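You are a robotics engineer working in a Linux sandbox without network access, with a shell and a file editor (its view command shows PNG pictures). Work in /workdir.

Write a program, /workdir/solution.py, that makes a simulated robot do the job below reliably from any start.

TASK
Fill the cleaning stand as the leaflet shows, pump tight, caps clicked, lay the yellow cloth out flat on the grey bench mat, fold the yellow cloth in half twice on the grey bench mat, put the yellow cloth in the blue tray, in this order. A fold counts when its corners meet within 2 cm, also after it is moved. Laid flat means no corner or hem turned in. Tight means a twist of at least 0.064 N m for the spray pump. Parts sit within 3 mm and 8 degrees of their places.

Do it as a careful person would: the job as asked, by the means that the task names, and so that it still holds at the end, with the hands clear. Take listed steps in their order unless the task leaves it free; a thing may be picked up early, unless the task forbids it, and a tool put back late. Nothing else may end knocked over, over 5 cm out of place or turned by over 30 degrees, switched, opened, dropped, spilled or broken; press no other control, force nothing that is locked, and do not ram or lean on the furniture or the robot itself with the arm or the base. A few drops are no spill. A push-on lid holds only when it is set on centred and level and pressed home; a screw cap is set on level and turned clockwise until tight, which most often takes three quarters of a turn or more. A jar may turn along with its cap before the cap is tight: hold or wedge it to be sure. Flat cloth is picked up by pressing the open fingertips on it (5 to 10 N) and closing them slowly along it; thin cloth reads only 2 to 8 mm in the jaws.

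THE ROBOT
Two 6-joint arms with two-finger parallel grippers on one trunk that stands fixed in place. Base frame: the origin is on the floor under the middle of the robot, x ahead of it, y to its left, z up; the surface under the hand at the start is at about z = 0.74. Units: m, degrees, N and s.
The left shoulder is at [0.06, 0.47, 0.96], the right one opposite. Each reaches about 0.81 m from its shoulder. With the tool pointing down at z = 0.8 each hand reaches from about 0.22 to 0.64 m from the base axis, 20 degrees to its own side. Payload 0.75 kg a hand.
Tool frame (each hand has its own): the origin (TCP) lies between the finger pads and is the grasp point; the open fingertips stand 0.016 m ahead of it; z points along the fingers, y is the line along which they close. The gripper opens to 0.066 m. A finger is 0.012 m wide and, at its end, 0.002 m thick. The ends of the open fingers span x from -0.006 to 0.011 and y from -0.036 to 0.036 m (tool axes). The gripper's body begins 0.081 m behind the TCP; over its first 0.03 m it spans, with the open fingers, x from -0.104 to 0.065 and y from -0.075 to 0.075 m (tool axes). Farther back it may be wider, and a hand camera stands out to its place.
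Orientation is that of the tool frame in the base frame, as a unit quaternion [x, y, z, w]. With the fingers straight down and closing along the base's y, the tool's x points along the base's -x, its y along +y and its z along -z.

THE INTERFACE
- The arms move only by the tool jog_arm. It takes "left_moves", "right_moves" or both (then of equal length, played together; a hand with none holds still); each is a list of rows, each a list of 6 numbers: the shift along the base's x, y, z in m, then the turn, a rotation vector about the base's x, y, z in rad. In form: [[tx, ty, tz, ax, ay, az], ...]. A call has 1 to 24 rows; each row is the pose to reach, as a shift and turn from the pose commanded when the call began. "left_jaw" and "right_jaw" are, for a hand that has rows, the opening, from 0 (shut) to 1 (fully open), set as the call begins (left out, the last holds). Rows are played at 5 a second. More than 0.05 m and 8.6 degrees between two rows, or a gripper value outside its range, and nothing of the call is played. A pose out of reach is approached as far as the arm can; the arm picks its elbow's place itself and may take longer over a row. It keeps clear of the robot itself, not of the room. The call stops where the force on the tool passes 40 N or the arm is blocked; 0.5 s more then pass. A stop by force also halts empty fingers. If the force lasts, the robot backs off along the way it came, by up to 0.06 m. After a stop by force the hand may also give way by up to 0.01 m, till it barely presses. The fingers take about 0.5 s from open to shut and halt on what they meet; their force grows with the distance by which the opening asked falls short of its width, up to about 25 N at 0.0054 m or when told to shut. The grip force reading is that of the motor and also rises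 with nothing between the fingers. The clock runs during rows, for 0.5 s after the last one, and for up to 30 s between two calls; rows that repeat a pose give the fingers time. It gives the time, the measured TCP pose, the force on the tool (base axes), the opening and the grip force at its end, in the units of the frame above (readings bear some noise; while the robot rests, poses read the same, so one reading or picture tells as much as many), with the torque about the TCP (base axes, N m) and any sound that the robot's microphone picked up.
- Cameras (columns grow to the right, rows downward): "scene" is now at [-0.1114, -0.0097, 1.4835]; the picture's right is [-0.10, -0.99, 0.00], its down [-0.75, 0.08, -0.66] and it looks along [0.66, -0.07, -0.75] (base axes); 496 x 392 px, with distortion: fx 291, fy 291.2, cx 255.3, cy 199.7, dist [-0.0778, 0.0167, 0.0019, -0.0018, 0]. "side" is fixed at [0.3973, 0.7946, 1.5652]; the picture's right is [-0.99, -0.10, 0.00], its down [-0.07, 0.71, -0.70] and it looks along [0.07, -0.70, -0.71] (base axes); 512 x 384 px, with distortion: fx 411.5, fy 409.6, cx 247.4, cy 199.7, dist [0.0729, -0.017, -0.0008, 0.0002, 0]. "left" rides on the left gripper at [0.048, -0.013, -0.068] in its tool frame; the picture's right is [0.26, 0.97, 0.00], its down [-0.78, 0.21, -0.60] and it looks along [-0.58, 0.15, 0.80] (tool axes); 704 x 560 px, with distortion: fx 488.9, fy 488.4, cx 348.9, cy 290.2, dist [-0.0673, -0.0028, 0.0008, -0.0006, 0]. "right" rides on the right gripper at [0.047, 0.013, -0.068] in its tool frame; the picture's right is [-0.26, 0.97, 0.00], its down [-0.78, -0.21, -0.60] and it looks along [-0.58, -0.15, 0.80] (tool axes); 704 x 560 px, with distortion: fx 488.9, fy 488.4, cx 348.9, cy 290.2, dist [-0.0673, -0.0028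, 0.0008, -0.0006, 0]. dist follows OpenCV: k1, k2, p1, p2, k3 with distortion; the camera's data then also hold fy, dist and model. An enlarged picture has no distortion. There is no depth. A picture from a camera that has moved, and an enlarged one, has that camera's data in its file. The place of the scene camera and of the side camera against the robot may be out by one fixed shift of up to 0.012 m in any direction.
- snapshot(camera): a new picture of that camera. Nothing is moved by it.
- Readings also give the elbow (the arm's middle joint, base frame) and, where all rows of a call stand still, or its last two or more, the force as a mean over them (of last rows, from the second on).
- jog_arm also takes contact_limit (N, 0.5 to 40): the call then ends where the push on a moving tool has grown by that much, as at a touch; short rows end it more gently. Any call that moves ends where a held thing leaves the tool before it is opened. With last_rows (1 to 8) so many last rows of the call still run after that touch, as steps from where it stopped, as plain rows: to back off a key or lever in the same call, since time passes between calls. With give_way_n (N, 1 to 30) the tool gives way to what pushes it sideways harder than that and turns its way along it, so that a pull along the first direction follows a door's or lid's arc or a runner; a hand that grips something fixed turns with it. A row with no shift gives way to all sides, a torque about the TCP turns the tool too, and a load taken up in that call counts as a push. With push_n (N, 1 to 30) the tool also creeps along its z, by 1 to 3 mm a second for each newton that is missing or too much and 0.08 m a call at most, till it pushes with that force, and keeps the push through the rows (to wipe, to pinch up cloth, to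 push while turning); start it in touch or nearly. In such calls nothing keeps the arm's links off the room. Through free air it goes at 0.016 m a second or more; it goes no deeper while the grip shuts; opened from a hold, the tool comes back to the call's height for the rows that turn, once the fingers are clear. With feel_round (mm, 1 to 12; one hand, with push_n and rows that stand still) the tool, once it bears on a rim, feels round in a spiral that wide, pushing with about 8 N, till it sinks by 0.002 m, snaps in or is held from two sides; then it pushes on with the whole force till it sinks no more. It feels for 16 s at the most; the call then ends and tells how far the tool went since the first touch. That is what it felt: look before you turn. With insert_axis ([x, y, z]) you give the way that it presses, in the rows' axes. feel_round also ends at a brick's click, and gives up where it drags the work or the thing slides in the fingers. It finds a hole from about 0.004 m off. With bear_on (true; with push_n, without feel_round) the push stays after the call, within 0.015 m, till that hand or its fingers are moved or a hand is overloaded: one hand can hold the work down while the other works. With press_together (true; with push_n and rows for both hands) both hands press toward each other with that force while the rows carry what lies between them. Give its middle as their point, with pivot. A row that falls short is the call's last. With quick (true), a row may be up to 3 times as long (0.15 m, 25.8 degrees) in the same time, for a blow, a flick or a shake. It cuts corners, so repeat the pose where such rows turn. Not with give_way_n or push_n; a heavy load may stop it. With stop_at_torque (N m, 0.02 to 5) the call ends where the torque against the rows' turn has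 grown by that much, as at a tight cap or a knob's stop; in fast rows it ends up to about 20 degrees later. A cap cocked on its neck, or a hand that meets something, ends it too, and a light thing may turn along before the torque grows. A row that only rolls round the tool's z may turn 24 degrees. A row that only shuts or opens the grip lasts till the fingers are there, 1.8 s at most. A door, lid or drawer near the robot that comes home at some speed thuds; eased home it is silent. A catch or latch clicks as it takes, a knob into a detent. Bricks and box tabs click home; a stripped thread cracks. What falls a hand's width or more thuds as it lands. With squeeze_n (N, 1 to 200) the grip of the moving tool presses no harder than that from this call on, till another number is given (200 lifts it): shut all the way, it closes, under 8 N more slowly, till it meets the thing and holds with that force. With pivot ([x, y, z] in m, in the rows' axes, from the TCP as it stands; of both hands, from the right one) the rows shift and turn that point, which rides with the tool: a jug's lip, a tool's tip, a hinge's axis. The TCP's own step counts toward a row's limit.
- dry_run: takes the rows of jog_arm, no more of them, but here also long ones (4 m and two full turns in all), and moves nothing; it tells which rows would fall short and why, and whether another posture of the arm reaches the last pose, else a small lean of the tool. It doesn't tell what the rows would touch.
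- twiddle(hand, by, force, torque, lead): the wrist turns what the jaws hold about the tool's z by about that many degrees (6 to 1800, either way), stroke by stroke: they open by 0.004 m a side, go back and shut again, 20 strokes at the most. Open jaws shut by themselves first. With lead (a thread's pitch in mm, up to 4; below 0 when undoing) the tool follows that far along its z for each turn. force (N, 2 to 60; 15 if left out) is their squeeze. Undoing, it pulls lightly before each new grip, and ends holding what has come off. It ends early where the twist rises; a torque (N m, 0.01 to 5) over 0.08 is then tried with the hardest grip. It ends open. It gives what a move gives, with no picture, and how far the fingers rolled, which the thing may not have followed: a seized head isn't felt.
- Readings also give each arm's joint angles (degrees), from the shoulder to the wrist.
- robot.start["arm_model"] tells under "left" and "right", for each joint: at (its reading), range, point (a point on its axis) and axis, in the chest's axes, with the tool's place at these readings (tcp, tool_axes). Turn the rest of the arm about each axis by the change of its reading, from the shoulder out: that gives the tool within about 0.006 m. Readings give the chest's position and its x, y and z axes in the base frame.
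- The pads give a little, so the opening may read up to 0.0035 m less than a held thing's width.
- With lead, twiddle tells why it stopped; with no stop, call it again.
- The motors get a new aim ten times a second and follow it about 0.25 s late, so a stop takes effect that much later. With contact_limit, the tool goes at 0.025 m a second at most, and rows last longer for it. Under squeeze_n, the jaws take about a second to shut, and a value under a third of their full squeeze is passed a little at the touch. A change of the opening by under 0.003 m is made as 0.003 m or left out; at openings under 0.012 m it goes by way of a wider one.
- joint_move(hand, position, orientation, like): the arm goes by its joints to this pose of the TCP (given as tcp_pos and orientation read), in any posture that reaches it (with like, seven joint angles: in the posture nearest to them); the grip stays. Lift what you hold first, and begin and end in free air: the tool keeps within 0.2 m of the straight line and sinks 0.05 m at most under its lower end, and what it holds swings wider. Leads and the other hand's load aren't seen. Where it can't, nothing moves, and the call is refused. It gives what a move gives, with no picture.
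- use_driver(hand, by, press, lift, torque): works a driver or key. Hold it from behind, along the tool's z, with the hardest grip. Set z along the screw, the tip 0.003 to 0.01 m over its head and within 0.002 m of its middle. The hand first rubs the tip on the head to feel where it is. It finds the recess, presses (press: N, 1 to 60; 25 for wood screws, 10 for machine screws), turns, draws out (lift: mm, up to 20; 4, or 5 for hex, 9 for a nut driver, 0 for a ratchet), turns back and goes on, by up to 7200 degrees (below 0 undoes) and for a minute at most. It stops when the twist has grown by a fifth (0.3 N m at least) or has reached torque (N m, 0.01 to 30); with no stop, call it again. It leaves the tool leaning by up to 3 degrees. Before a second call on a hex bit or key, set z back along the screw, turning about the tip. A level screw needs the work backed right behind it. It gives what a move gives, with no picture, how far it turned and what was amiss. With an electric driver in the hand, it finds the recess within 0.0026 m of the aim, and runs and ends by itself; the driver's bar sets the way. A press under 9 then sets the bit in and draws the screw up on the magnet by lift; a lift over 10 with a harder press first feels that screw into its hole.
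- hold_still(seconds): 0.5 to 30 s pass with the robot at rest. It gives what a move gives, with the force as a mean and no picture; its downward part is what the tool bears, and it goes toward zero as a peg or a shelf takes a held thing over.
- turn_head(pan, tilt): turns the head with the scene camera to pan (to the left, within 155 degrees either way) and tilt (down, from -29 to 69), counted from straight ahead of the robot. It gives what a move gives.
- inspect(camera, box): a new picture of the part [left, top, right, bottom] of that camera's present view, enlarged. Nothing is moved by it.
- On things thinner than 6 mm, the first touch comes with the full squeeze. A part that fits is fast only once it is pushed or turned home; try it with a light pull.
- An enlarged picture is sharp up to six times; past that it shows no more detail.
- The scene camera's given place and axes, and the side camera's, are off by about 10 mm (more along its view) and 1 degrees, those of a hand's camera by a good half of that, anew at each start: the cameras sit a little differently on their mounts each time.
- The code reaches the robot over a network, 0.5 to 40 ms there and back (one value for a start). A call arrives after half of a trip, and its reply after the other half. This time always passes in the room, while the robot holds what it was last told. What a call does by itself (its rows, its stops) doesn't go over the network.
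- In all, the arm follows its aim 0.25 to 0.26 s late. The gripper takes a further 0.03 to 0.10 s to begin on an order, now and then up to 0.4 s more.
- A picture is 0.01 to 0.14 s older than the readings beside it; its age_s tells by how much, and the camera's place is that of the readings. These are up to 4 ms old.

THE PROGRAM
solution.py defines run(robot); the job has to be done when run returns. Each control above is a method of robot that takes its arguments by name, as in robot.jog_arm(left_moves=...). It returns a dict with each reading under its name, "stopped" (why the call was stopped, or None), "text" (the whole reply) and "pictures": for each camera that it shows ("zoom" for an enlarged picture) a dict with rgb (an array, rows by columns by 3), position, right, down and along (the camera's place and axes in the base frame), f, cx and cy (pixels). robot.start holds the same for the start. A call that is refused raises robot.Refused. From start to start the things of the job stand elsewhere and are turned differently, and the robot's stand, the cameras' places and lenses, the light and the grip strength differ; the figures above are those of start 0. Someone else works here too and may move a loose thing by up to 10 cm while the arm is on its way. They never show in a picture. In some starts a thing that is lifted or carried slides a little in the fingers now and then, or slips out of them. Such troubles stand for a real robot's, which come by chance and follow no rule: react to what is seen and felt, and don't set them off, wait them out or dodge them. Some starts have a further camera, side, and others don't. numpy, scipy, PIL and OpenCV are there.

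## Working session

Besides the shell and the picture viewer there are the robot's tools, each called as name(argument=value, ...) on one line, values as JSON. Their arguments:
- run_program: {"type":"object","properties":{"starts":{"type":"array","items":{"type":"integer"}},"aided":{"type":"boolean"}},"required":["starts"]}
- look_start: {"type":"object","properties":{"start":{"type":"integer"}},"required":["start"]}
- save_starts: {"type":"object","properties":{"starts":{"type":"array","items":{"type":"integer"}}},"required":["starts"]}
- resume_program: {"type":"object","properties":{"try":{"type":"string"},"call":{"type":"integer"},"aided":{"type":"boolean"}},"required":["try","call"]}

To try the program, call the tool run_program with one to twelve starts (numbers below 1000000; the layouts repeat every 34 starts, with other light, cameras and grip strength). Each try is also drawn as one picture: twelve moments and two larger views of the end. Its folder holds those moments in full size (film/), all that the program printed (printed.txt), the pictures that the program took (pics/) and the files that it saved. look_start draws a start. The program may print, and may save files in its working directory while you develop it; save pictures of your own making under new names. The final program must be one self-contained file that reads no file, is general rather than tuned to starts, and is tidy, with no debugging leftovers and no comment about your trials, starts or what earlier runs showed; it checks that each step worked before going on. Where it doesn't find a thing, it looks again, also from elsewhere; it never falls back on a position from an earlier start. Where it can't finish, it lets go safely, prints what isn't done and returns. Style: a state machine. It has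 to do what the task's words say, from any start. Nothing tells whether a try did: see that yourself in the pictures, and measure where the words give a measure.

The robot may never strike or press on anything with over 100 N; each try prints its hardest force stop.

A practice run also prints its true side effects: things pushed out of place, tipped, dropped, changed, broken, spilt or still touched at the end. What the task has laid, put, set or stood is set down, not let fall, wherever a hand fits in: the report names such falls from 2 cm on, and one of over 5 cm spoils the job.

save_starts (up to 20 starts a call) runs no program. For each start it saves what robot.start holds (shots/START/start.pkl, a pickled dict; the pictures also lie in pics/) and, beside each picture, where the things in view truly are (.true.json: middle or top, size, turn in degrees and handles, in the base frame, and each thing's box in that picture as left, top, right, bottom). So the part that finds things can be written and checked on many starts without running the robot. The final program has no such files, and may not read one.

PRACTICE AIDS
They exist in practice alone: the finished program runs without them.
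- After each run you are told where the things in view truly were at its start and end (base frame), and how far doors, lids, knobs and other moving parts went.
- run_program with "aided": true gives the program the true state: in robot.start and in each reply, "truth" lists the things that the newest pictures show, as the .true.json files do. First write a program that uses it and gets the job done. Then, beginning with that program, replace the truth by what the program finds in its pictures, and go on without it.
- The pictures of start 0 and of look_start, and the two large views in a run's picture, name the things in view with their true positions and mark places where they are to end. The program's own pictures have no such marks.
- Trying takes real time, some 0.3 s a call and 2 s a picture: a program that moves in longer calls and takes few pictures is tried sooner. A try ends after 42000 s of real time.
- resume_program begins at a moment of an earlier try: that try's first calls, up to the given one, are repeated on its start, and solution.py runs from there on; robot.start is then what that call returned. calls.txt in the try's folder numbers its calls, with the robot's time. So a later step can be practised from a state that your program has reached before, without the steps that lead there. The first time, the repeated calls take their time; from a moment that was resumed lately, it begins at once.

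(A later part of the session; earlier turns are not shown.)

```bash
cd /workdir; sed -n 360,707p parts/p85_cloth.py
```

```text
        rise = 0.03 + 0.12 * ramp(unit(goal - spot) @ corner.inward, 0, 0.7)
        return cost, pinches, [self.posed(pinches, {hand: spot + (goal - spot) * share + UP * z}, turning * share)
                               for share, z in ((0.2, rise), (0.6, rise), (1, 0))]

    def plan_trail(self, hand, place, pinch, most_skew):
        """One hand hangs the cloth up by this pinch, turns it across the trail, and lays it down along that."""
        turning = wrap(2 * (bearing(TRAIL[1] - TRAIL[-1]) - bearing(pinch.inward)) + np.pi) / 2
        cost = self.plan_pinches({hand: pinch}, most_skew, {hand: (place + TRAIL[-1], turning)})
        risen = at_height(pinch.spot + (place + TRAIL[0] - pinch.spot) * 0.2, TABLE + 0.3)
        return cost, {hand: pinch}, [self.posed({hand: pinch}, {hand: tip}, turning * share)
                                     for tip, share in zip([risen, *(place + TRAIL)], (0, 0.5, 1, 1, 1))]

    def plan_hang(self, place, *pair):
        """Both hands lift a corner each, and bring them side by side over the work place."""
        turning, along = turning_to_square(*pair), unit(pair[0].place - pair[1].place)
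        pinches = {}
        for hand, corner in zip(HANDS, pair):
            hem = corner.edges[np.argmax(corner.edges @ along * -SIDE[hand])]
            inward = np.cross(hem, UP) * np.sign(np.cross(hem, UP) @ corner.inward)
            pinches[hand] = Pinch(corner.place + (corner.inward @ hem) * hem * BESIDE * 1.4, inward, BITE)
        self.plan_pinches(pinches, 90, {hand: (place + LEFT * SIDE[hand] * 0.135, turning) for hand in HANDS})
        start, gap = (pinches["left"].spot + pinches["right"].spot) / 2, length(pinches["left"].spot - pinches["right"].spot)
        waypoints = []
        for share, z in ((0, 0.12), (0.3, 0.2), (0.65, 0.27), (1, HANGING + 0.055)):
            middle, half = start + (place + AHEAD * 0.15 - start) * share + UP * z, (gap - max(gap - 0.19, 0) * share) / 2
            tips = {hand: middle + rot_z(turning * share) @ along * SIDE[hand] * half for hand in HANDS}
            waypoints.append(self.posed(pinches, tips, turning * share))
        self.plan_lay_away(pinches, place, half, turning)
        return pinches, waypoints

    def level_with(self, pinches, place, half, turning, ahead, z):
        """Tool poses for a hem that hangs square to the work place."""
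        return self.posed(pinches, {hand: place + [ahead, SIDE[hand] * half, z] for hand in HANDS}, turning)

    def plan_lay_toward(self, pinches, place, half, turning):
        """The way on which the hanging cloth is laid down toward the robot, from as far ahead as there is room."""
        for ahead in np.arange(0.36, 0.265, -0.005):
            swept = patch(place + [0.26, -CLOTH_SIDE / 2, 0.01], AHEAD * (ahead - 0.26), LEFT * CLOTH_SIDE)
            if ahead < 0.285 or self.bench.room(swept, ["cloth", "tray"]).min() > 0.006:
                end = min(BITE, np.clip(NEAREST_HEM + BITE - place[0], ahead - 0.28, ahead - 0.262))
                spots = [(ahead, HANGING + 0.03)] + laying_line(ahead, end, HANGING)
                with suppress(Trouble):
                    return [self.level_with(pinches, place, half, turning, *spot) for spot in spots]
        raise Trouble("there is no room to lay the cloth out")

    def plan_lay_away(self, pinches, place, half, turning):
        """The way on which the hanging cloth is laid down away from the robot, as far as the hands get."""
        spots = [(0.04, HANGING + 0.055)] + laying_line(0.04, -HANGING - 0.005, HANGING)
        for most in np.arange(HANGING + 0.005, 0.1, -0.025):
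            with suppress(Trouble):
                return [self.level_with(pinches, place, half, turning, min(-back, most), z) for back, z in spots[::-1]][::-1]
        raise Trouble("there is no room to lay the cloth out")

    def half_gap(self):
        return length(self.tip("left").p - self.tip("right").p) / 2

    def pull_taut(self, pinches, place, turning):
        """Take the hands apart till the cloth holds them back; returns whether it did within one side's length."""
        lags = []
        for half in np.arange(self.half_gap() + 0.007, CLOTH_SIDE / 2 + 0.007, 0.007):
            self.sweep([self.level_with(pinches, place, half, turning, 0.15, HANGING + 0.055)])
            lags.append(half - self.half_gap())
            note("  stretch", half * 2e3, self.half_gap() * 2e3)
            if lags[-1] > min(min(lags) + 0.003, 0.006):
                return True
        return False

    def lay_out(self, pinches, place, turning, fresh):
        """Pull the held hem taut and lay the cloth down; returns the way in which it was laid.

        Only a sewn hem that points at the robot is laid toward it. Anything else is laid away from it, so that the corners
        that have hung free come to hand. Corners that prove to be opposite are not laid side by side at all.
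        """
        taut = self.pull_taut(pinches, place, turning)
        probe("hang")
        if not taut:
            self.cell.grip({"left": 0.04}, 2)
            self.holding = ["right"]
            self.park(["left"])
            self.sweep([self.posed({"right": pinches["right"]}, {"right": tip}, turning) for tip in place + TRAIL])
            return -AHEAD
        half, waypoints = self.half_gap() - 0.001, None
        sewn = fresh and half > 0.121 and all(self.cell.arms[hand].width < 0.0061 for hand in HANDS)
        if sewn and rot_z(turning)[0] @ (pinches["left"].inward + pinches["right"].inward) > 0:
            with suppress(Trouble):
                waypoints = self.plan_lay_toward(pinches, place, half, turning)
        way, waypoints = (-AHEAD, waypoints) if waypoints else (AHEAD, self.plan_lay_away(pinches, place, half, turning))
        note("  lay", way[0], sewn, [(w["left"] * TIP).p[0] - place[0] for w in (waypoints[0], waypoints[-1])])
        self.sweep(waypoints[:1], 0.025)
        self.cell.grip(dict.fromkeys(HANDS, 0), 3)
        self.sweep(waypoints[1:], 0.015)
        probe("laid")
        return way


# ---------------------------------------------------------------- folding the cloth and putting it away

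# For a fold of so many layers: the bite, how far from the corner it is taken, and how far outside the hem the finger starts.
FOLD_PINCH = {1: (BITE, BESIDE, 0.008), 2: (0.048, 0.024, 0.005)}
LEVEL_RUN = {1: 0.028, 2: 0.005}  # the held side comes down at 45 degrees, and is drawn level for this last stretch
HIGHEST_HOLD, FLAP_LEAN = 0.145, 10 * DEG
# How far each hand aims past the lying corner: along the held side, and in the way of the fold. The second fold takes more
# length from the outer layer than from the inner one, so the first one leaves the upper layer a little ahead.
AIM_PAST = {1: {"left": (0.0075, -0.001), "right": (0.0105, 0.0075)}, 2: dict.fromkeys(HANDS, (0.004, 0.009))}
# The hanging cloth is drawn along while its hem comes down, so that this is not turned under: how far, and how high.
HALF_LAY = [(-0.012, HANGING + 0.01), (0.03, HANGING - 0.002), (0.06, HANGING - 0.014), (0.1, HANGING - 0.04), (0.19, 0.12)]
STRIP_MISSES = np.array([[10, -12, 0], [-8, 0, 0], [10, 12, 0]]) * MM
STACK_LENGTH, STACK_BITE = 0.141, 0.052


def folding_way(ends, layers):
    """The way in which the held side goes to meet these ends: to the right for the first fold, ahead for the second."""
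    return np.cross(UP, unit(ends[1] - ends[0])) * (-1 if layers == 1 else 1)


class Folder(Spreader):
    """Folds the flat cloth corner to corner, and lays the folded cloth in the tray."""

    def __init__(self, bench):
        super().__init__(bench)
        self.open_sides = [-LEFT, AHEAD]

    def near_pinches(self, quad, layers, ends=None):
        """Pinches for both hands by the corners of the quad's near side."""
        along, (bite, beside, gap) = unit(quad[1] - quad[0]), FOLD_PINCH[layers]
        pinches = {hand: Pinch(corner + along * SIDE[hand] * beside, np.cross(UP, along), bite, layers, gap)
                   for hand, corner in zip(HANDS, quad)}
        self.plan_pinches(pinches, 15, ends)
        for hand, pinch in pinches.items():
            pinch.beside = SIDE[hand] * beside
        return pinches

    def strip_places(self):
        """The corners of strips that the first fold may leave, pointing ahead, the handiest first."""
        places, near, tray = [], self.near_edge(), self.bench.things["tray"]
        for x, y, skew in itertools.product({near, max(near, 0.28), max(near, 0.295)}, np.arange(-0.2, 0.01, 0.01),
                                            np.arange(-24, 1, 6) * DEG):
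            ahead, left = heading(skew) * CLOTH_SIDE, heading(skew + np.pi / 2) * CLOTH_SIDE / 2
            corner = np.array([x + left[0] / 2, y, TABLE]) - left / 2
            covered = patch(corner - 0.1 * left, ahead, 1.4 * left)
            if tray.distance(covered + UP * 0.01).min() > 0.003:
                cost = self.crowding(covered) + 4 * abs(y + 0.08) + 0.8 * abs(skew) - 20 * x
                places.append((cost, corner + np.array([left, 0 * left, ahead, ahead + left])))
        return [quad for _, quad in sorted(places, key=lambda place: place[0])]

    def half_lay(self, pinches, ends, turning):
        """The way on which the cloth is hung up, turned, and laid down sideways to its middle from these ends on."""
        spots = np.array([pinch.spot for pinch in pinches.values()])
        half, start, left = (spots[0] - spots[1]) / 2, spots.mean(0), np.cross(UP, unit(ends[1] - ends[0]))
        hung = start + AHEAD * 0.11
        stations = [(start + AHEAD * 0.04, 0.13, 0), (hung, HANGING + 0.03, 0)]
        over = ends.mean(0) + left * HALF_LAY[0][0]
        stations += [(hung + (over - hung) * share, HANGING + 0.045, share) for share in (1 / 3, 2 / 3, 1)]
        stations += [(ends.mean(0) + left * back, z, 1) for back, z in HALF_LAY]
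        return [self.posed(pinches, {hand: at_height(middle + rot_z(turning * share) @ half * SIDE[hand] * 0.99, TABLE + z)
                                     for hand in HANDS}, turning * share) for middle, z, share in stations]

    def plan_first_fold(self, quad):
        """Pinches on the near hem, the way on which the far half is then laid down sideways, and where it ends.

        The strip never lands just where it is meant to, so a place is sought that can be missed by a little.
        """
        strips, pinches_for = self.strip_places()[:60], {}
        for misses, strip in itertools.product((STRIP_MISSES, STRIP_MISSES[:1] * 0), strips):
            ends = strip[1:3]
            turning = round(wrap(bearing(ends[1] - ends[0]) - bearing(quad[1] - quad[0])), 3)
            with suppress(Trouble):
                pinches = pinches_for[turning] = pinches_for.get(turning) or self.near_pinches(
                    quad, 1, {hand: (end, turning) for hand, end in zip(HANDS, ends)})
                for miss, back in itertools.product(misses, (0, 0.06, 0.125)):
                    self.short_of(pinches, ends + miss, back, 0)
                waypoints = self.half_lay(pinches, ends, turning)
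                for miss in misses[:2]:
                    self.plan_second_fold(strip + miss)
                return pinches, waypoints, ends
        raise Trouble("there is no room to fold the cloth")

    def plan_second_fold(self, quad):
        """Pinches on the strip's near end, the way on which they draw it nearer, and where its far end then is."""
        pinches = self.near_pinches(quad, 2, {hand: (corner + AHEAD * 0.1, 0) for hand, corner in zip(HANDS, quad)})
        spots, ahead = np.mean([pinch.spot for pinch in pinches.values()], 0), unit(quad[2:].mean(0) - quad[:2].mean(0))
        shift = ahead * min(0.01, self.near_edge() + 0.01 - spots[0])
        landed, lifted = (self.posed(pinches, {hand: pinch.spot + shift + ahead * x + UP * z for hand, pinch in pinches.items()},
                                     lean=lean) for x, z, lean in ((0.135, 0.02, FLAP_LEAN), (0, 0.17, -FLAP_LEAN)))
        return pinches, [lifted], quad[[3, 2]] + shift - ahead * 0.118

    def sight_corner(self, outline, pinch, place, inward):
        """The corner that a pinch belongs to, as the hand's camera sees it; the pinch is moved along with it."""
        (seen,), hems = square_corners([outline], place[None], [inward], 0.025, 0.05)
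        note("  corner", hems, (seen - place) * 1e3)
        if hems < 2:
            raise Trouble("the cloth is not where it was")
        pinch.shift(seen - place)
        return seen

    def sight_corners(self, corners, inwards, reach, layers, cameras):
        """Where corners of the part that lies on the table are, as far as these cameras see them."""
        outlines = []
        for camera in cameras:
            view = self.cell.view(camera, corners if camera == "scene" else None, 0.08)
            with suppress(Trouble):
                outlines.append(Outline(view, layers))
        seen, hems = square_corners(outlines, corners, inwards, reach, 0.01 + 0.03 * layers)
        note("  ends", hems, (seen - corners)[:, :2] * 1e3)
        probe("ends", seen)
        return seen

    def take_corners(self, quad, pinches):
        """Take the near side, and note how far from its corners each hand holds it; returns the side's length."""
        along, inward = unit(quad[1] - quad[0]), pinches["left"].inward
        corners = [self.sight_corner(near, pinches[hand], corner, unit(inward + along * SIDE[hand]))
                   for (hand, near), corner in zip(self.peek(pinches).items(), quad)]
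        probe("corners", corners)
        self.take(pinches)
        for pinch, corner in zip(pinches.values(), corners):
            pinch.flap, pinch.beside = (pinch.pinned - corner) @ inward, (pinch.pinned - corner) @ along
        note("  flaps", {h: (p.flap * 1e3, p.beside * 1e3, self.cell.arms[h].width * 1e3) for h, p in pinches.items()})
        return length(corners[1] - corners[0])

    def short_of(self, pinches, ends, back, drag):
        """Tool poses that far short of those from which the held corners drop onto the ends; higher after a drag."""
        layers, along = pinches["left"].layers, unit(ends[1] - ends[0])
        height = 0.021 + 2 * layers * LAYER + max(back + drag - LEVEL_RUN[layers], 0) * (back > 0)
        axes = np.array([along, folding_way(ends, layers)])
        tips = {hand: at_height(end + np.add(AIM_PAST[layers][hand], [pinch.beside, -pinch.flap - back]) @ axes,
                                TABLE + min(height, HIGHEST_HOLD))
                for (hand, pinch), end in zip(pinches.items(), ends)}
        turning = wrap(bearing(np.cross(UP, along)) - bearing(pinches["left"].inward))
        return self.posed(pinches, tips, turning, FLAP_LEAN if layers == 2 else None)

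    def draw_over(self, pinches, ends, *backs, drag=0.0):
        self.sweep([self.short_of(pinches, ends, back, drag) for back in backs], 0.013)

    def land_sheet(self, pinches, ends):
        """Draw the held side over the lying half, sighting both of its corners on the way; returns them."""
        for reach, backs in ((0.07, [0.125]), (0.025, [0.08, 0.05, 0.028, 0.012, 0])):
            along, way = unit(ends[1] - ends[0]), folding_way(ends, 1)
            ends = self.sight_corners(ends, [unit(along - way), unit(-along - way)], reach, 1, ("scene", *HANDS))
            self.draw_over(pinches, ends, *backs)
        return ends

    def land_strip(self, pinches, ends, width):
        """Draw the held end over the lying half, and again and farther while that half is too long; returns its ends.

        Only the right end has corners. Under the held end, the right hand's camera alone can tell where they are.
        """
        way = pinches["right"].inward
        left = np.cross(UP, way)

        def sighted(reach):
            return self.sight_corners(ends[1:], [unit(left - way)], reach, 2, ["right"])[0] - ends[1]

        end = self.sight_corners(ends, [unit(-left - way), unit(left - way)], 0.03, 2, ["scene", "right"])[1]
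        ends, farther = np.array([end + left * width, end]) - way * 0.004, 0.0
        self.draw_over(pinches, ends, 0.11)
        for backs in ([0.08, 0.05, 0.028], [0.012, 0]):
            ends = ends + sighted(0.016)
            self.draw_over(pinches, ends, *backs)
        for _ in range(2):
            end = ends[1] + way * (sighted(0.016) @ way)
            view = self.cell.view("scene", [end, end + left * 0.07 - way * STACK_LENGTH], 0.06)
            lying = Outline(view, 4).length_from(end, -way, left)
            short = min(1.3 * (lying - STACK_LENGTH), 0.016) if lying else (end - ends[1]) @ way - farther
            note("  lying", lying, short * 1e3)
            probe("lying", [*end, lying or 0])
            if short < 0.004:
                break
            farther += short
            self.draw_over(pinches, ends + way * farther, 0.04, 0.012, 0, drag=farther)
        return ends

    def fold(self, quad, pinches, waypoints, ends):
        """Take the near side along the waypoints, and lay it down so that the corners meet."""
        layers, self.best_area, self.last_held = pinches["left"].layers, 0.0, []
        note("  FOLD", layers, ends)
        width = self.take_corners(quad, pinches)
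        self.sweep(waypoints[:-len(HALF_LAY)], 0.025)
        self.sweep(waypoints[-len(HALF_LAY):], 0.015)
        ends = self.land_sheet(pinches, ends) if layers == 1 else self.land_strip(pinches, ends, width)
        probe("folded", (pinches, ends))
        self.open_sides[layers - 1] = folding_way(ends, layers)
        self.let_go(self.open_sides[layers - 1])
        probe("released")

    def open_corner(self, quad):
        """The corner of the folded cloth at which its four corners lie."""
        return quad[(quad @ sum(self.open_sides)).argmax()]

    def side_view(self, corner, outward):
        """A picture of a corner from outside and a little above, by the right hand's camera; None if it cannot get there."""
        for rise, skew in itertools.product(np.array([33, 45]) * DEG, sorted(np.arange(-60, 61, 15) * DEG, key=abs)):
            place = corner + (outward * np.cos(rise) + UP * np.sin(rise)) * 0.085
            pose = looking_at("right", place, bearing(-outward) + skew, corner)
            if within_reach("right", pose, 20 * DEG) and self.bench.arm_room("right", pose, JAW_SPAN, ["cloth"]) > 0.008:
                self.travel({"right": pose}, JAW_SPAN)
                return self.cell.view("right")
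        return None

    def corner_gap(self, outline):
        """How far the corners of the folded cloth are from meeting, at the worst that can be seen."""
        quad, gaps = outline.quad(), [0.0]
        ends = sorted(quad[np.argsort(quad @ self.open_sides[0])[2:]], key=lambda end: -end @ self.open_sides[1])
        for corner, other in itertools.islice(itertools.permutations(ends), 4 // outline.layers):
            way = unit(corner - other)
            view = self.side_view(corner, np.cross(UP, way) * np.sign(np.cross(UP, way) @ self.open_sides[0]))
            if view:
                gaps.append(hem_gap(view, corner, way, outline.layers))
                probe("inspected", [*corner, *way, outline.layers, gaps[-1]])
        note("  gaps", np.array(gaps) * 1e3)
        return max(gaps)

    def unfold(self, outline):
        """Lift the folded cloth by a corner of its top layer, so that it falls open, and lay it down at the work place."""
        quad = outline.quad()
        corner = self.open_corner(quad)
        pinch = Pinch(corner, unit(quad.mean(0) - corner), 0.068, outline.layers, -0.026)
        _, pinches, waypoints = self.plan_trail("right", self.work_place(), pinch, 90)
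        self.peek(pinches)
        self.take(pinches)
        self.sweep(waypoints[:1], 0.02)
        self.sweep(waypoints[1:])
        self.let_go(-AHEAD)

    def move_stack(self, outline, goal):
        """Lift the folded cloth by its four corners and lay it down along a diagonal of the goal's axes."""
        quad = outline.quad()
        corner = self.open_corner(quad)
        inward, diagonal = unit(quad.mean(0) - corner), 2 * length(quad.mean(0) - corner)
        way = max((goal.R @ heading(angle * DEG) for angle in range(45, 360, 90)), key=lambda way: -way @ inward)
        turning = wrap(bearing(-way) - bearing(inward))
        pinch = Pinch(corner, inward, STACK_BITE, 4)
        pinches, hanging = {"right": pinch}, diagonal - STACK_BITE
        self.plan_pinches(pinches, 15, {"right": (goal.p, turning)})
        waypoints = [self.posed(pinches, {"right": pinch.spot + inward * 0.03 + UP * (hanging + 0.05)})]
        line = [(0.125, hanging + 0.04)] + laying_line(0.125, STACK_BITE - 0.01 - diagonal / 2, hanging)
        waypoints += [self.posed(pinches, {"right": goal.p - way * back + UP * (z + 0.016)}, turning) for back, z in line]
        self.sight_corner(self.peek(pinches)["right"], pinch, corner, inward)
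        self.take(pinches)
        self.sweep(waypoints[:1], 0.015)
        probe("stack up")
        self.sweep(waypoints[1:2], 0.02)
        self.sweep(waypoints[2:], 0.012)
        probe("stack down")
        self.let_go(way)
        probe("released")
        self.open_sides = [rot_z(turning) @ side for side in self.open_sides]
```

```bash
cd /workdir; cat parts/p90_job.py; cat dev/t_vf2.py; cat dev/e20.py
```

```text
# ---------------------------------------------------------------- the state machine

STEPS = [("mount", "spray bottle"), ("mount", "spray pump"), ("tighten", "spray pump"), ("mount", "blue cap"),
         ("click", "blue cap"), ("mount", "dust brush"), ("mount", "swab tube"), ("mount", "green cap"),
         ("click", "green cap"), ("mount", "dust blower")]
CLOTH_STEPS = ["lay the cloth out flat", "fold the cloth", "fold the cloth again", "put the cloth in the tray"]
MOST_TRIES = {"survey": 3, "mount": 11, "tighten": 14, "click": 3, "spread": 70, "fold": 24, "unfold": 7, "stow": 10,
              "recover": 60}
WIDEST_GAP = 0.02  # between corners that are to meet


def folds_shown(outline):
    """How many neat folds the cloth has by its outline, or None if it has no neat shape."""
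    quad = outline.quad()
    sides, fill = sides_of(quad), outline.area / area_of(quad)
    note("  SHAPE", sides * 1e3, length(quad[:2] - quad[2:]) * 1e3, "fill %.3f area %.3f" % (fill, outline.area / 0.09),
         [round(c.quality, 1) for c in outline.corners])
    short, long = sides[::2], sides[1::2]
    square = all(corner_near([outline], point, unit(quad.mean(0) - point), 0.012, 0.5) is not None for point in quad)
    level = np.ptp(length(quad[:2] - quad[2:])) < 0.02  # a raised corner seems to lie farther off
    if square and level and outline.area > 0.93 * CLOTH_SIDE ** 2 and sides.min() > 0.281 and sides.max() < 0.32:
        return 0
    if fill > 0.9 and long.min() > 0.27 and long.max() < 0.325 and short.min() > 0.12 and short.max() < 0.175:
        return 1
    if fill > 0.88 and sides.min() > 0.115 and sides.max() < 0.185:
        return 2
    return None


class Job:
    """Each state does one thing, checks it and returns the next state; any trouble leads to recover."""

    def __init__(self, robot):
        self.cell = Cell(robot)
        self.bench = Bench(self.cell)
        self.fitter, self.folder = Fitter(self.bench), Folder(self.bench)
        self.tries, self.fastened = Counter(), set()
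        self.name, self.transfer, self.outline = None, None, None
        self.searches, self.folds_made, self.cloth_done, self.corners_meet = 0, 0, 0, True
        self.resume = self.survey

    def run(self):
        state = self.survey
        while state:
            try:
                note("STATE", state.__name__, self.name)
                state = state()
            except Exception as trouble:
                probe("error", trouble)
                note(f"Trouble in {state.__name__}: {trouble}.")
                state = self.recover if self.may_try("recover") else self.finish

    def may_try(self, action, name=None):
        self.tries[action, name] += 1
        return self.tries[action, name] <= MOST_TRIES[action]

    def is_done(self, action, name):
        return name in (self.bench.mounted if action == "mount" else self.fastened)

    def survey(self):
        if not self.may_try("survey"):
            return self.finish
        for hand in HANDS:
            self.cell.anchor(hand, PARKED[hand])
        self.bench.survey()
        probe("survey")
        self.resume = self.choose
        return self.choose

    def choose(self):
        """The first step at the stand that is still to be done and may still be tried."""
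        self.fastened &= self.bench.mounted
        for action, name in STEPS:
            ready = self.bench.has_seat(name) if action == "mount" else name in self.bench.mounted
            if ready and not self.is_done(action, name) and self.may_try(action, name):
                self.name = name
                return {"mount": self.fetch, "tighten": self.tighten, "click": self.click}[action]
        return self.review_stand

    def review_stand(self):
        """Go on to the cloth if, with the hands out of the way, all that was mounted still shows in its place."""
        mounted = set(self.bench.mounted)
        self.fitter.park()
        self.bench.refresh()
        if self.bench.mounted == mounted:
            self.resume = self.judge_cloth
        return self.resume

    def fetch(self):
        """Pick the part up; if that hand cannot mount it so, put it where it can be taken better."""
        fitter, bench = self.fitter, self.bench
        if self.name not in bench.things or self.tries["mount", self.name] % 4 == 0:
            return self.search
        fitter.planner.boldness = ramp(self.tries["mount", self.name], 2, 6)
        self.transfer, direct = fitter.plan(self.name)
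        between = self.transfer.place.tool * self.transfer.grip.held
        fitter.pick(self.transfer)
        if direct:
            return self.mount
        fitter.set_down(self.transfer.place.tool, between)
        return self.choose

    def search(self):
        """Look for a missing part with the hands' cameras, over another stretch of the mat each time."""
        self.fitter.park()
        self.bench.forget(self.name)
        self.searches += 1
        self.bench.refresh(self.bench.look_round(self.bench.mat_point(0.26, (0.65, 0.2, 0.45, 0.1)[self.searches % 4])))
        if self.name not in self.bench.things:
            raise Trouble(f"the {self.name} is not in sight")
        return self.choose

    def mount(self):
        fitter, name = self.fitter, self.name
        fitter.carry(self.transfer.place.tool.shifted(UP * (entry_of(name) + 0.025)))
        seat = fitter.insert(fitter.sight_seat, entry_of(name))
        fitter.let_go(self.transfer.grip.opening(0.009))
        fitter.check_mount(name, seat)
        probe("mounted", name)
        if name.endswith("cap") and "snap" in self.cell.heard:
            self.fastened.add(name)
        return self.choose

    def tighten(self):
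        """The pump is tight when it sticks and looks to be down; if it looks a little high, it has to stick once more."""
        fitter = self.fitter
        stuck, share = fitter.tighten(), fitter.screwed_share()
        note("  screwed", stuck, share)
        probe("mounted", self.name)
        if stuck and share > (0.45 if self.tries["stick", self.name] else 0.8):
            self.fastened.add(self.name)
        elif stuck:
            self.tries["stick", self.name], fitter.stuck = share > 0.45, 1.0
        return self.choose

    def click(self):
        fitter, name = self.fitter, self.name
        clicked = fitter.press_home(name)
        fitter.check_mount(name, self.bench.seat(name))
        probe("mounted", name)
        if clicked:
            self.fastened.add(name)
        return self.choose

    def judge_cloth(self):
        """Look how far the cloth has got; only folds that were made from the flat count."""
        outline = self.folder.look(2 ** self.folds_made)
        probe("judge")
        folds = folds_shown(outline)
        overhangs = not cell_values(self.bench.mat, outline.points + AHEAD * 0.012).all()
        if folds is None or folds > self.folds_made or folds == 0 and overhangs and self.tries["spread", None] < 10:
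            self.cloth_done, self.folds_made, self.outline = 0, 0, Outline(outline.view)
            return self.spread if self.may_try("spread") else self.finish
        self.cloth_done, self.folds_made, self.outline = max(folds, 1), folds, Outline(outline.view, 2 ** folds)
        return self.check_corners if folds else self.fold

    def check_corners(self):
        """A fold counts if its corners meet, at first with a margin for what the picture misses; else it is made anew."""
        folds, gap = self.folds_made, self.folder.corner_gap(self.outline)
        if gap > WIDEST_GAP - 0.0025 * ramp(self.tries["unfold", None], 5, 1) * (folds - 1) and self.may_try("unfold"):
            return self.unfold
        in_tray = np.abs(self.bench.things["tray"].pose.local(self.outline.points)[:, :2]).max() < 0.107
        self.cloth_done, self.corners_meet = folds + 1 + (folds == 2 and in_tray), gap < WIDEST_GAP
        return (self.fold, self.stow, self.finish)[self.cloth_done - 2]

    def unfold(self):
        self.folder.unfold(self.outline)
        return self.judge_cloth

    def spread(self):
        if self.bench.things["tray"].distance(self.outline.points).min() < 0.02:
            self.bench.find_again("tray")
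        self.folder.open_up(self.outline, boldness=min(0.1 * (self.tries["spread", None] - 1), 0.6))
        return self.judge_cloth

    def fold(self):
        """Make the next fold; a cloth that lies where it cannot be folded is laid out anew."""
        if not self.may_try("fold"):
            return self.finish
        folder, quad = self.folder, self.outline.quad()
        try:
            plan = (folder.plan_first_fold if self.cloth_done == 1 else folder.plan_second_fold)(quad)
        except Trouble as trouble:
            note("  no plan", trouble)
            return self.unfold if self.folds_made and self.may_try("unfold") else self.spread
        self.folds_made = self.cloth_done
        folder.fold(quad, *plan)
        return self.judge_cloth

    def stow(self):
        if not self.may_try("stow"):
            return self.finish
        self.bench.find_again("tray")
        self.folder.move_stack(self.outline, self.bench.things["tray"].pose)
        return self.judge_cloth

    def let_go_safely(self):
        with suppress(Trouble):
            self.folder.put_down()
        if self.fitter.load:
            self.fitter.put_back()
        for hand in HANDS:
            self.fitter.withdraw(hand)

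    def recover(self):
        """Empty the hands, take them out of the way, and look where things are now."""
        self.let_go_safely()
        if self.resume == self.choose:
            self.bench.refresh()
        return self.resume

    def finish(self):
        try:
            self.let_go_safely()
        except Trouble as trouble:
            note(f"The hands are not clear: {trouble}.")
        left = [f"{action} the {name}" for action, name in STEPS if not self.is_done(action, name)]
        left += CLOTH_STEPS[self.cloth_done:] + ["make the cloth's corners meet"] * (not self.corners_meet)
        note("Not done: " + ", ".join(left) + "." if left else "The job is done.")


def run(robot):
    Job(robot).run()
from t_vf import *
np.set_printoptions(precision=1,suppress=True,linewidth=240)
ims=[];lab=[];E=[];last=[]
sol.note=lambda *a:last.append(np.array(a[1:]))
for s in samples(sys.argv[1:]):
    v,c=s['view'],s['corner']
    if 'way' in s: way,n=s['way'],s['layers']
    else: way,n=rot_z(45*DEG)@unit(c-s['quad'].mean(0)),4
    side=np.cross(UP,way); side*=np.sign(side@(v.pose.p-c)); del last[:]
    g=hem_gap(v,c,way,n)*1e3; C=s['C']; C=C[np.argsort(length((C-c)[:,:2]))[:n]]; C=C[np.argsort(C[:,2])]
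    U,V=np.meshgrid(np.arange(-55,25,0.25),np.arange(50,-10,-0.25)); im=sample(bgr(v),v.project(at_height(c,TABLE)+U[...,None]*way*MM+V[...,None]*UP*MM))
    ims.append(im); lab.append('%s s%.0f g%.0f'%(s['name'],spread(C),g)); a=C@way*1e3; E.append(g-spread(C))
    print(s['name'],n,'gap %.1f true %.1f'%(g,spread(C)),'O,B,pile',last and last[0],'true',a.max()-a[[-1,0]],'lat',(C-C[0])@side*1e3)
print(np.median(E),np.std(E))
cv2.imwrite('/tmp/m.png',mont(ims,5,288,lab))
exec(open('/workdir/dev/e_common.py').read())
exec(open('/workdir/dev/e_probe.py').read())
def exp(robot):
    global JOB
    JOB=Job(robot)
    may=JOB.may_try; JOB.may_try=lambda a,n=None: may(a,n) and TAP.t<dict(unfold=760,fold=1050,stow=1100).get(a,950)
    JOB.run()
```

```bash
cd /workdir/dev; cat t_vf.py; cat mk.py; cat e_common.py | head -60; python3 t_vf2.py 040 041
```

```text
"""verifier samples: cache of side views with truth"""
from t_ev import *
import os
def samples(runs):
    out=[]
    for run in runs:
        f='/tmp/vf_%s.pkl'%run
        if not os.path.exists(f):
            S=[]
            for d in sorted(glob.glob(f'/workdir/runs/{run}_start*')):
                E=events(d); R=None
                for k,e in enumerate(E):
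                    if e['tag']=='judge': j=e
                    if e['tag']!='inspected' or not e['data'][1]: continue
                    R=R or Run(d.split('/')[-1]); new=len(e['data'])>5; n=e['n'] if new else int(e['data'][1]); v=masked(R,n)
                    m=max(i for i in R.shots() if i<=j['n'] and R.L[i][1]['args']['camera']=='scene')
                    q=Outline(masked(R,m),4).quad(); C=e['C']; corner=q[length((q-C.mean(0))[:,:2]).argmin()]
                    S.append(dict(name='%s:%d'%(d.split('start')[-1],n),pic=dict(list(R.L[n][1]['pics'].values())[0],rgb=v.rgb),pose=(v.pose.p,v.pose.R),hidden=v.hidden,quad=q,corner=corner,C=C[np.argsort(C[:,2])]))
                    if new: S[-1].update(corner=e['data'][:3],way=e['data'][3:6],layers=int(e['data'][6]))
            pickle.dump(S,open(f,'wb'))
        for s in pickle.load(open(f,'rb')):
            s['view']=View(s['pic'],'right',None,Pose(*s['pose'])); s['view'].hidden=s['hidden']; out.append(s)
    return out
if __name__=='__main__':
    ims=[];lab=[]
    for s in samples(sys.argv[1:]):
        v,c=s['view'],s['corner']; d=unit(c-s['quad'].mean(0)); side,way=rot_z(-45*DEG)@d,rot_z(45*DEG)@d
        U,V=np.meshgrid(np.arange(-60,20,0.25),np.arange(50,-10,-0.25)); P=at_height(c,TABLE)+U[...,None]*way*MM+V[...,None]*UP*MM
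        px=v.project(P.reshape(-1,3)).reshape(*U.shape,2).astype(np.float32); im=cv2.remap(bgr(v),px[...,0],px[...,1],cv2.INTER_LINEAR)
        ims.append(im); lab.append('%s s%.0f'%(s['name'],spread(s['C']))); print(s['name'],((s['C']-s['C'][0])@np.array([way,side,UP]).T*1e3).ravel(),(v.pose.p-c)@np.array([way,side,UP]).T*1e3)
    cv2.imwrite('/tmp/m.png',mont(ims,4,360,lab))
"""mk.py exp.py -> solution.py = parts + experiment (which defines exp(robot))"""
import sys,build
src=build.source().replace('def run(robot)','def run_job(robot)')
src+='\n\nimport sys,traceback,pickle,time\nsys.path.insert(0,"/workdir/dev")\nfrom harness import Tap\ncv2.setNumThreads(1)\n'+open(sys.argv[1]).read()+'''
def run(robot):
    global note,TAP
    TAP=Tap(robot); note=TAP.note
    try: exp(TAP)
    except Exception: note(traceback.format_exc())
    TAP.end()
'''
open('/workdir/solution.py','w').write(src); compile(src,'solution.py','exec')
import os
S=int(os.getcwd().split('start')[-1])
def rep(c,h,tag='',goal=None):
    a=c.arms[h]; m=(goal or a.pose).offset_to(a.pose)
    note(tag,'p',a.pose.p*1e3,'err',m[:3]*1e3,m[3:]/DEG,'lag',(a.aim-a.q)/DEG,'F',TAP.last.get(h+'_contact_force'),'T',TAP.last.get(h+'_wrist_torque'),'w',a.width)
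def begin(robot):
    c=Cell(robot); b=Bench(c)
    for h in HANDS: c.anchor(h,PARKED[h])
    b.survey(); v=c.calibration.values
    note('cal',v[:6]/DEG,v[6:9]/MM,v[12:18]/DEG,v[18:21]/MM,v[24:27]/MM,v[27:]/DEG)
    pickle.dump(v,open('cal.pkl','wb')); save(b)
    for n,t in b.things.items():
        if n in robot.truth and n in PARTS: note('found',n,(t.point(t.shape.height/2)-robot.truth[n]['centre'])*1e3)
    note('missing',set(PARTS)-set(b.things))
    return c,b
def save(b):
    os.makedirs('state',exist_ok=True)
    pickle.dump(dict(things={n:(t.pose.p,t.pose.R) for n,t in b.things.items()},mounted=b.mounted,mat=b.mat,heap=b.heap,cal=b.cell.calibration.values),open('state/%04d.pkl'%TAP.n,'wb'))
def shape_of(n): return PARTS[n].shape if n in PARTS else FIXTURES[n][0] if n in FIXTURES else POST if n=='post' else LEAFLET
def restore(b,f):
    d=pickle.load(open(f,'rb')); b.things={n:Thing(shape_of(n),Pose(*v)) for n,v in d['things'].items()}; b.mounted=d['mounted']; b.mat=d['mat']; b.heap=d['heap']
    if b.cell: b.cell.calibration.values[:]=d['cal']
def tru(n):
    t=TAP.truth.get(n); return t and (t['centre'],t['tilt'],t['yaw'],t['foot_top_z'])
98:10 2 gap 8.0 true 8.6 O,B,pile [-0.5  7.  13.5] true [0.  6.8] lat [ 0.  -5.2]
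98:12 2 gap 34.5 true 13.0 O,B,pile [33.5 24.  11.5] true [13.  0.] lat [0.  0.6]
98:46 4 gap 18.0 true 20.4 O,B,pile [17.   5.  24.5] true [20.4  6.4] lat [ 0.  -4.9 -0.7 -6.1]
98:73 4 gap 19.0 true 22.0 O,B,pile [18.  10.  21.5] true [21.8 10.8] lat [ 0.  -2.5  5.1  0.5]
45:10 2 gap 5.0 true 5.0 O,B,pile [ 0.   4.  12.5] true [0. 4.] lat [ 0. -3.]
45:12 2 gap 13.5 true 13.3 O,B,pile [12.5  0.   8. ] true [13.  0.] lat [0. 3.]
45:47 4 gap 19.5 true 19.2 O,B,pile [18.5  3.5 24.5] true [19.2  3.8] lat [ 0.  -3.3  1.  -4.9]
45:74 4 gap 22.0 true 24.0 O,B,pile [21.   6.5 24. ] true [23.9  7.2] lat [ 0.  -2.5  1.  -5.2]
-0.3011626335213111 7.548609070169042
```

```bash
cd /workdir/dev; cat > /tmp/v1.py <<'E'
from t_vf import *
S=samples(['040']); s=S[1]; v=s['view']
im=bgr(v).copy(); m=yellow_pixels(v)>0
o=im.copy(); o[m]=(0.5*o[m]+[127,0,127]).astype(np.uint8)
cv2.imwrite('/tmp/m.png',np.hstack([im,o]))
t=tones(v)
print(v.greys if hasattr(v,'greys') else None)
for y in range(100,500,60): print([tuple(np.round(t[y,x],2)) for x in (50,150,250)])
E
PYTHONPATH=. python3 /tmp/v1.py; sed -n '/^def tones/,/^def /p' ../parts/p60_see.py; grep -n "def masked" -A12 *.py
```

```text
def tones(view):
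    """Redness, blueness and brightness of each pixel, as logarithms against the grey mat."""
    if "tones" not in view.cache:
        rgb = cv2.GaussianBlur((view.rgb * (128 / view.greys.get(view.camera, 128))).astype(np.float32), (0, 0), 0.8)
        seen = bench_colours(view, rgb)
        seen = seen[(seen.mean(1) > 70) & (np.ptp(seen, axis=1) < 0.22 * seen.mean(1))]
        mat = np.median(seen, 0) if len(seen) > 20 else np.full(3, 128, np.float32)
        red, green, blue = cv2.split(np.log(rgb / mat + 0.04))
        view.cache["tones"] = np.dstack([red - green, blue - green, np.maximum(np.maximum(red, green), blue)])
    return view.cache["tones"]


def likeness(tone, colour):
dv.py:29:def masked(R,n):
dv.py-30-    v=R.view(n); P=[]
dv.py-31-    for h in HANDS:
dv.py-32-        p=arm_pieces(h,R.q[n][h]+R.cal.offsets(h),R.w[n][h]); P+=p[:6] if h==v.camera else p
dv.py-33-    hide_pieces(v,[p-UP*R.cal.rise for p in P]); v.greys=R.greys(); return v
dv.py-34-def dots(im,v,th,col=(0,0,255),k=1,others=()):
dv.py-35-    for p in (v.project(th.edges(v,others)[0])+0.5)*k-0.5: cv2.circle(im,tuple(np.rint(p*16).astype(int)),10,col,-1,cv2.LINE_AA,4)
dv.py-36-
dv.py-37-def shape_of(n): return PARTS[n].shape if n in PARTS else FIXTURES[n][0] if n in FIXTURES else POST if n=='post' else LEAFLET
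dv.py-38-def restored(f):
dv.py-39-    b=Bench(None); d=pickle.load(open(f,'rb')); b.things={n:Thing(shape_of(n),Pose(*v)) for n,v in d['things'].items()}; b.mounted=d['mounted']; b.mat=d['mat']; b.heap=d['heap']; return bTraceback (most recent call last):
  File "/tmp/v1.py", line 1, in <module>
    from t_vf import *
  File "/workdir/dev/t_vf.py", line 2, in <module>
    from t_ev import *
  File "/workdir/dev/t_ev.py", line 3, in <module>
    from dv import *
  File "/workdir/dev/dv.py", line 2, in <module>
    import build,pickle,cv2,numpy as np
ModuleNotFoundError: No module named 'cv2'
```

View /tmp/m.png

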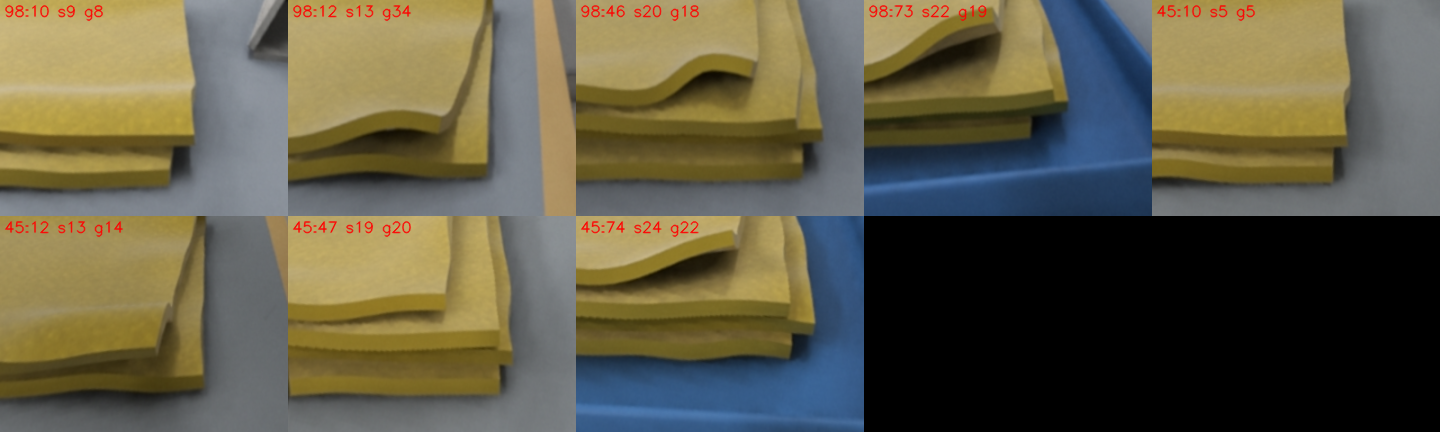

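```bash
cd /workdir/dev; PYTHONPATH=.:$PYTHONPATH python3 /tmp/v1.py
```

```text
{}
[(np.float32(-0.02), np.float32(0.01), np.float32(0.04)), (np.float32(-0.02), np.float32(0.01), np.float32(-0.07)), (np.float32(-0.01), np.float32(0.02), np.float32(-0.04))]
[(np.float32(-0.02), np.float32(0.01), np.float32(0.04)), (np.float32(-0.02), np.float32(0.01), np.float32(0.0)), (np.float32(-0.01), np.float32(0.01), np.float32(0.0))]
[(np.float32(-0.01), np.float32(0.01), np.float32(0.02)), (np.float32(-0.01), np.float32(0.0), np.float32(-0.01)), (np.float32(-0.02), np.float32(0.0), np.float32(-0.07))]
[(np.float32(-0.02), np.float32(0.03), np.float32(-0.95)), (np.float32(0.05), np.float32(-0.07), np.float32(-1.42)), (np.float32(0.17), np.float32(-0.75), np.float32(-0.61))]
[(np.float32(0.01), np.float32(-0.09), np.float32(-1.61)), (np.float32(0.13), np.float32(-0.44), np.float32(0.29)), (np.float32(0.15), np.float32(-0.51), np.float32(0.27))]
[(np.float32(-0.02), np.float32(0.07), np.float32(-1.67)), (np.float32(0.13), np.float32(-0.43), np.float32(0.34)), (np.float32(0.15), np.float32(-0.59), np.float32(0.32))]
[(np.float32(-0.03), np.float32(0.1), np.float32(-1.6)), (np.float32(-0.0), np.float32(0.0), np.float32(0.08)), (np.float32(-0.0), np.float32(0.01), np.float32(0.08))]
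```

View /tmp/m.png

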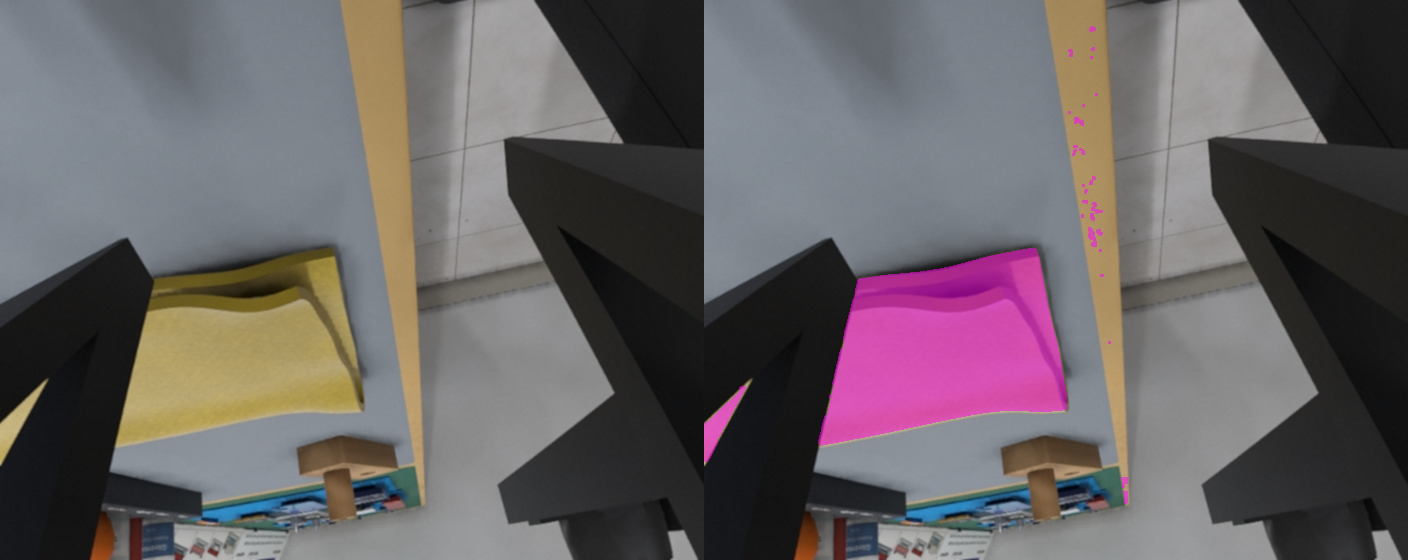

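```bash
cd /workdir/dev; cat > /tmp/v2.py <<'E'
from t_vf import *
# hue margin m = redness + 0.2*blueness for cloth (largest patch, eroded) and for warm pixels outside of it
for s in samples(['036','040','041'])[::2]:
    v=s['view']; t=tones(v); m=t[...,0]+0.2*t[...,1]
    c=cv2.erode(cloth_mask(v).astype(np.uint8),np.ones((5,5)))>0
    y=yellow_pixels(v)>0
    w=(t[...,1]<-0.35)&(t[...,2]>-0.3)&(t[...,0]>0)&(m<0.25)&~(cv2.dilate(cloth_mask(v).astype(np.uint8),np.ones((15,15)))>0)&(m>0.09)
    print(s['name'],'cloth',np.quantile(m[c],[.01,.5,.99,.999]).round(3),'wood',w.sum(),w.sum()>500 and np.quantile(m[w],[.01,.1,.5]).round(3))
E
PYTHONPATH=.:$PYTHONPATH python3 /tmp/v2.py
```

```text
136:320 cloth [-0.  0.  0.  0.] wood 501 [0. 0. 0.]
136:357 cloth [-0.  0.  0.  0.] wood 639 [0. 0. 0.]
136:678 cloth [-0.  0.  0.  0.] wood 15059 [0. 0. 0.]
147:417 cloth [-0.  0.  0.  0.] wood 14824 [0. 0. 0.]
147:569 cloth [-0.  0.  0.  0.] wood 20 False
147:599 cloth [-0.  0.  0.  0.] wood 28 False
147:629 cloth [-0.  0.  0.  0.] wood 21 False
147:665 cloth [-0.  0.  0.  0.] wood 1907 [0. 0. 0.]
180:405 cloth [-0.  0.  0.  0.] wood 14 False
180:441 cloth [-0.  0.  0.  0.] wood 1005 [0. 0. 0.]
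180:687 cloth [-0.  0.  0.  0.] wood 12423 [0. 0. 0.]
180:748 cloth [-0.  0.  0.  0.] wood 19516 [0. 0. 0.]
212:443 cloth [-0.  0.  0.  0.] wood 9597 [0. 0. 0.]
212:564 cloth [-0.  0.  0.  0.] wood 113 False
212:600 cloth [-0.  0.  0.  0.] wood 680 [0. 0. 0.]
243:434 cloth [-0.  0.  0.  0.] wood 445 False
243:470 cloth [-0.  0.  0.  0.] wood 667 [0. 0. 0.]
243:609 cloth [-0.  0.  0.  0.] wood 399 False
243:645 cloth [-0.  0.  0.  0.] wood 584 [0. 0. 0.]
250:336 cloth [-0.  0.  0.  0.] wood 16 False
250:372 cloth [-0.  0.  0.  0.] wood 1037 [0. 0. 0.]
250:417 cloth [-0.  0.  0.  0.] wood 41510 [0. 0. 0.]
250:554 cloth [-0.  0.  0.  0.] wood 14 False
250:590 cloth [-0.  0.  0.  0.] wood 955 [0. 0. 0.]
86:463 cloth [-0.  0.  0.  0.] wood 15 False
86:494 cloth [-0.  0.  0.  0.] wood 20 False
86:531 cloth [-0.  0.  0.  0.] wood 1273 [0. 0. 0.]
86:654 cloth [-0.  0.  0.  0.] wood 6279 [0. 0. 0.]
98:12 cloth [-0.  0.  0.  0.] wood 16324 [0. 0. 0.]
98:73 cloth [-0.  0.  0.  0.] wood 35217 [0. 0. 0.]
45:12 cloth [-0.  0.  0.  0.] wood 14708 [0. 0. 0.]
45:74 cloth [-0.  0.  0.  0.] wood 27066 [0. 0. 0.]
```

```bash
cd /workdir/dev; sed -i 's/\.round(3)/*1000/g' /tmp/v2.py; PYTHONPATH=.:$PYTHONPATH python3 /tmp/v2.py | awk 'NR%1==0'
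```

```text
136:320 cloth [-26.  49.  64.  70.] wood 501 [171. 194. 217.]
136:357 cloth [-36.  49.  66.  73.] wood 639 [119. 178. 210.]
136:678 cloth [-35.  45.  70.  82.] wood 15059 [117. 123. 130.]
147:417 cloth [-24.  38.  71.  81.] wood 14824 [116. 128. 144.]
147:569 cloth [-31.  51.  70.  75.] wood 20 False
147:599 cloth [-28.  46.  66.  71.] wood 28 False
147:629 cloth [-26.  52.  71.  77.] wood 21 False
147:665 cloth [-25.  48.  79. 104.] wood 1907 [126. 178. 215.]
180:405 cloth [-21.  59.  72.  77.] wood 14 False
180:441 cloth [-21.  52.  76.  94.] wood 1005 [132. 144. 226.]
180:687 cloth [-25.  47.  74.  86.] wood 12423 [124. 131. 145.]
180:748 cloth [-39.  50.  70.  79.] wood 19516 [127. 135. 149.]
212:443 cloth [-23.  40.  60.  68.] wood 9597 [120. 125. 140.]
212:564 cloth [-22.  49.  61.  63.] wood 113 False
212:600 cloth [-17.  45.  61.  66.] wood 680 [123. 203. 224.]
243:434 cloth [-37.  37.  59.  68.] wood 445 False
243:470 cloth [-58.  38.  67.  80.] wood 667 [113. 123. 192.]
243:609 cloth [-41.  32.  57.  69.] wood 399 False
243:645 cloth [-53.  38.  63.  76.] wood 584 [111. 128. 202.]
250:336 cloth [-37.  37.  76. 125.] wood 16 False
250:372 cloth [-27.  40.  60.  67.] wood 1037 [121. 187. 214.]
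250:417 cloth [-78.  38.  52.  56.] wood 41510 [124. 129. 147.]
250:554 cloth [-21.  37.  53.  61.] wood 14 False
250:590 cloth [-27.  42.  58.  63.] wood 955 [119. 188. 212.]
86:463 cloth [-48.  32.  54.  63.] wood 15 False
86:494 cloth [-43.  37.  59.  67.] wood 20 False
86:531 cloth [-39.  32.  70.  98.] wood 1273 [153. 187. 217.]
86:654 cloth [-45.  40.  67.  85.] wood 6279 [106. 114. 123.]
98:12 cloth [-29.  43.  73.  85.] wood 16324 [116. 120. 125.]
98:73 cloth [-122.   48.   88.  100.] wood 35217 [122. 130. 147.]
45:12 cloth [-17.  42.  70.  81.] wood 14708 [123. 131. 144.]
45:74 cloth [-47.  48.  78.  91.] wood 27066 [123. 130. 143.]
```

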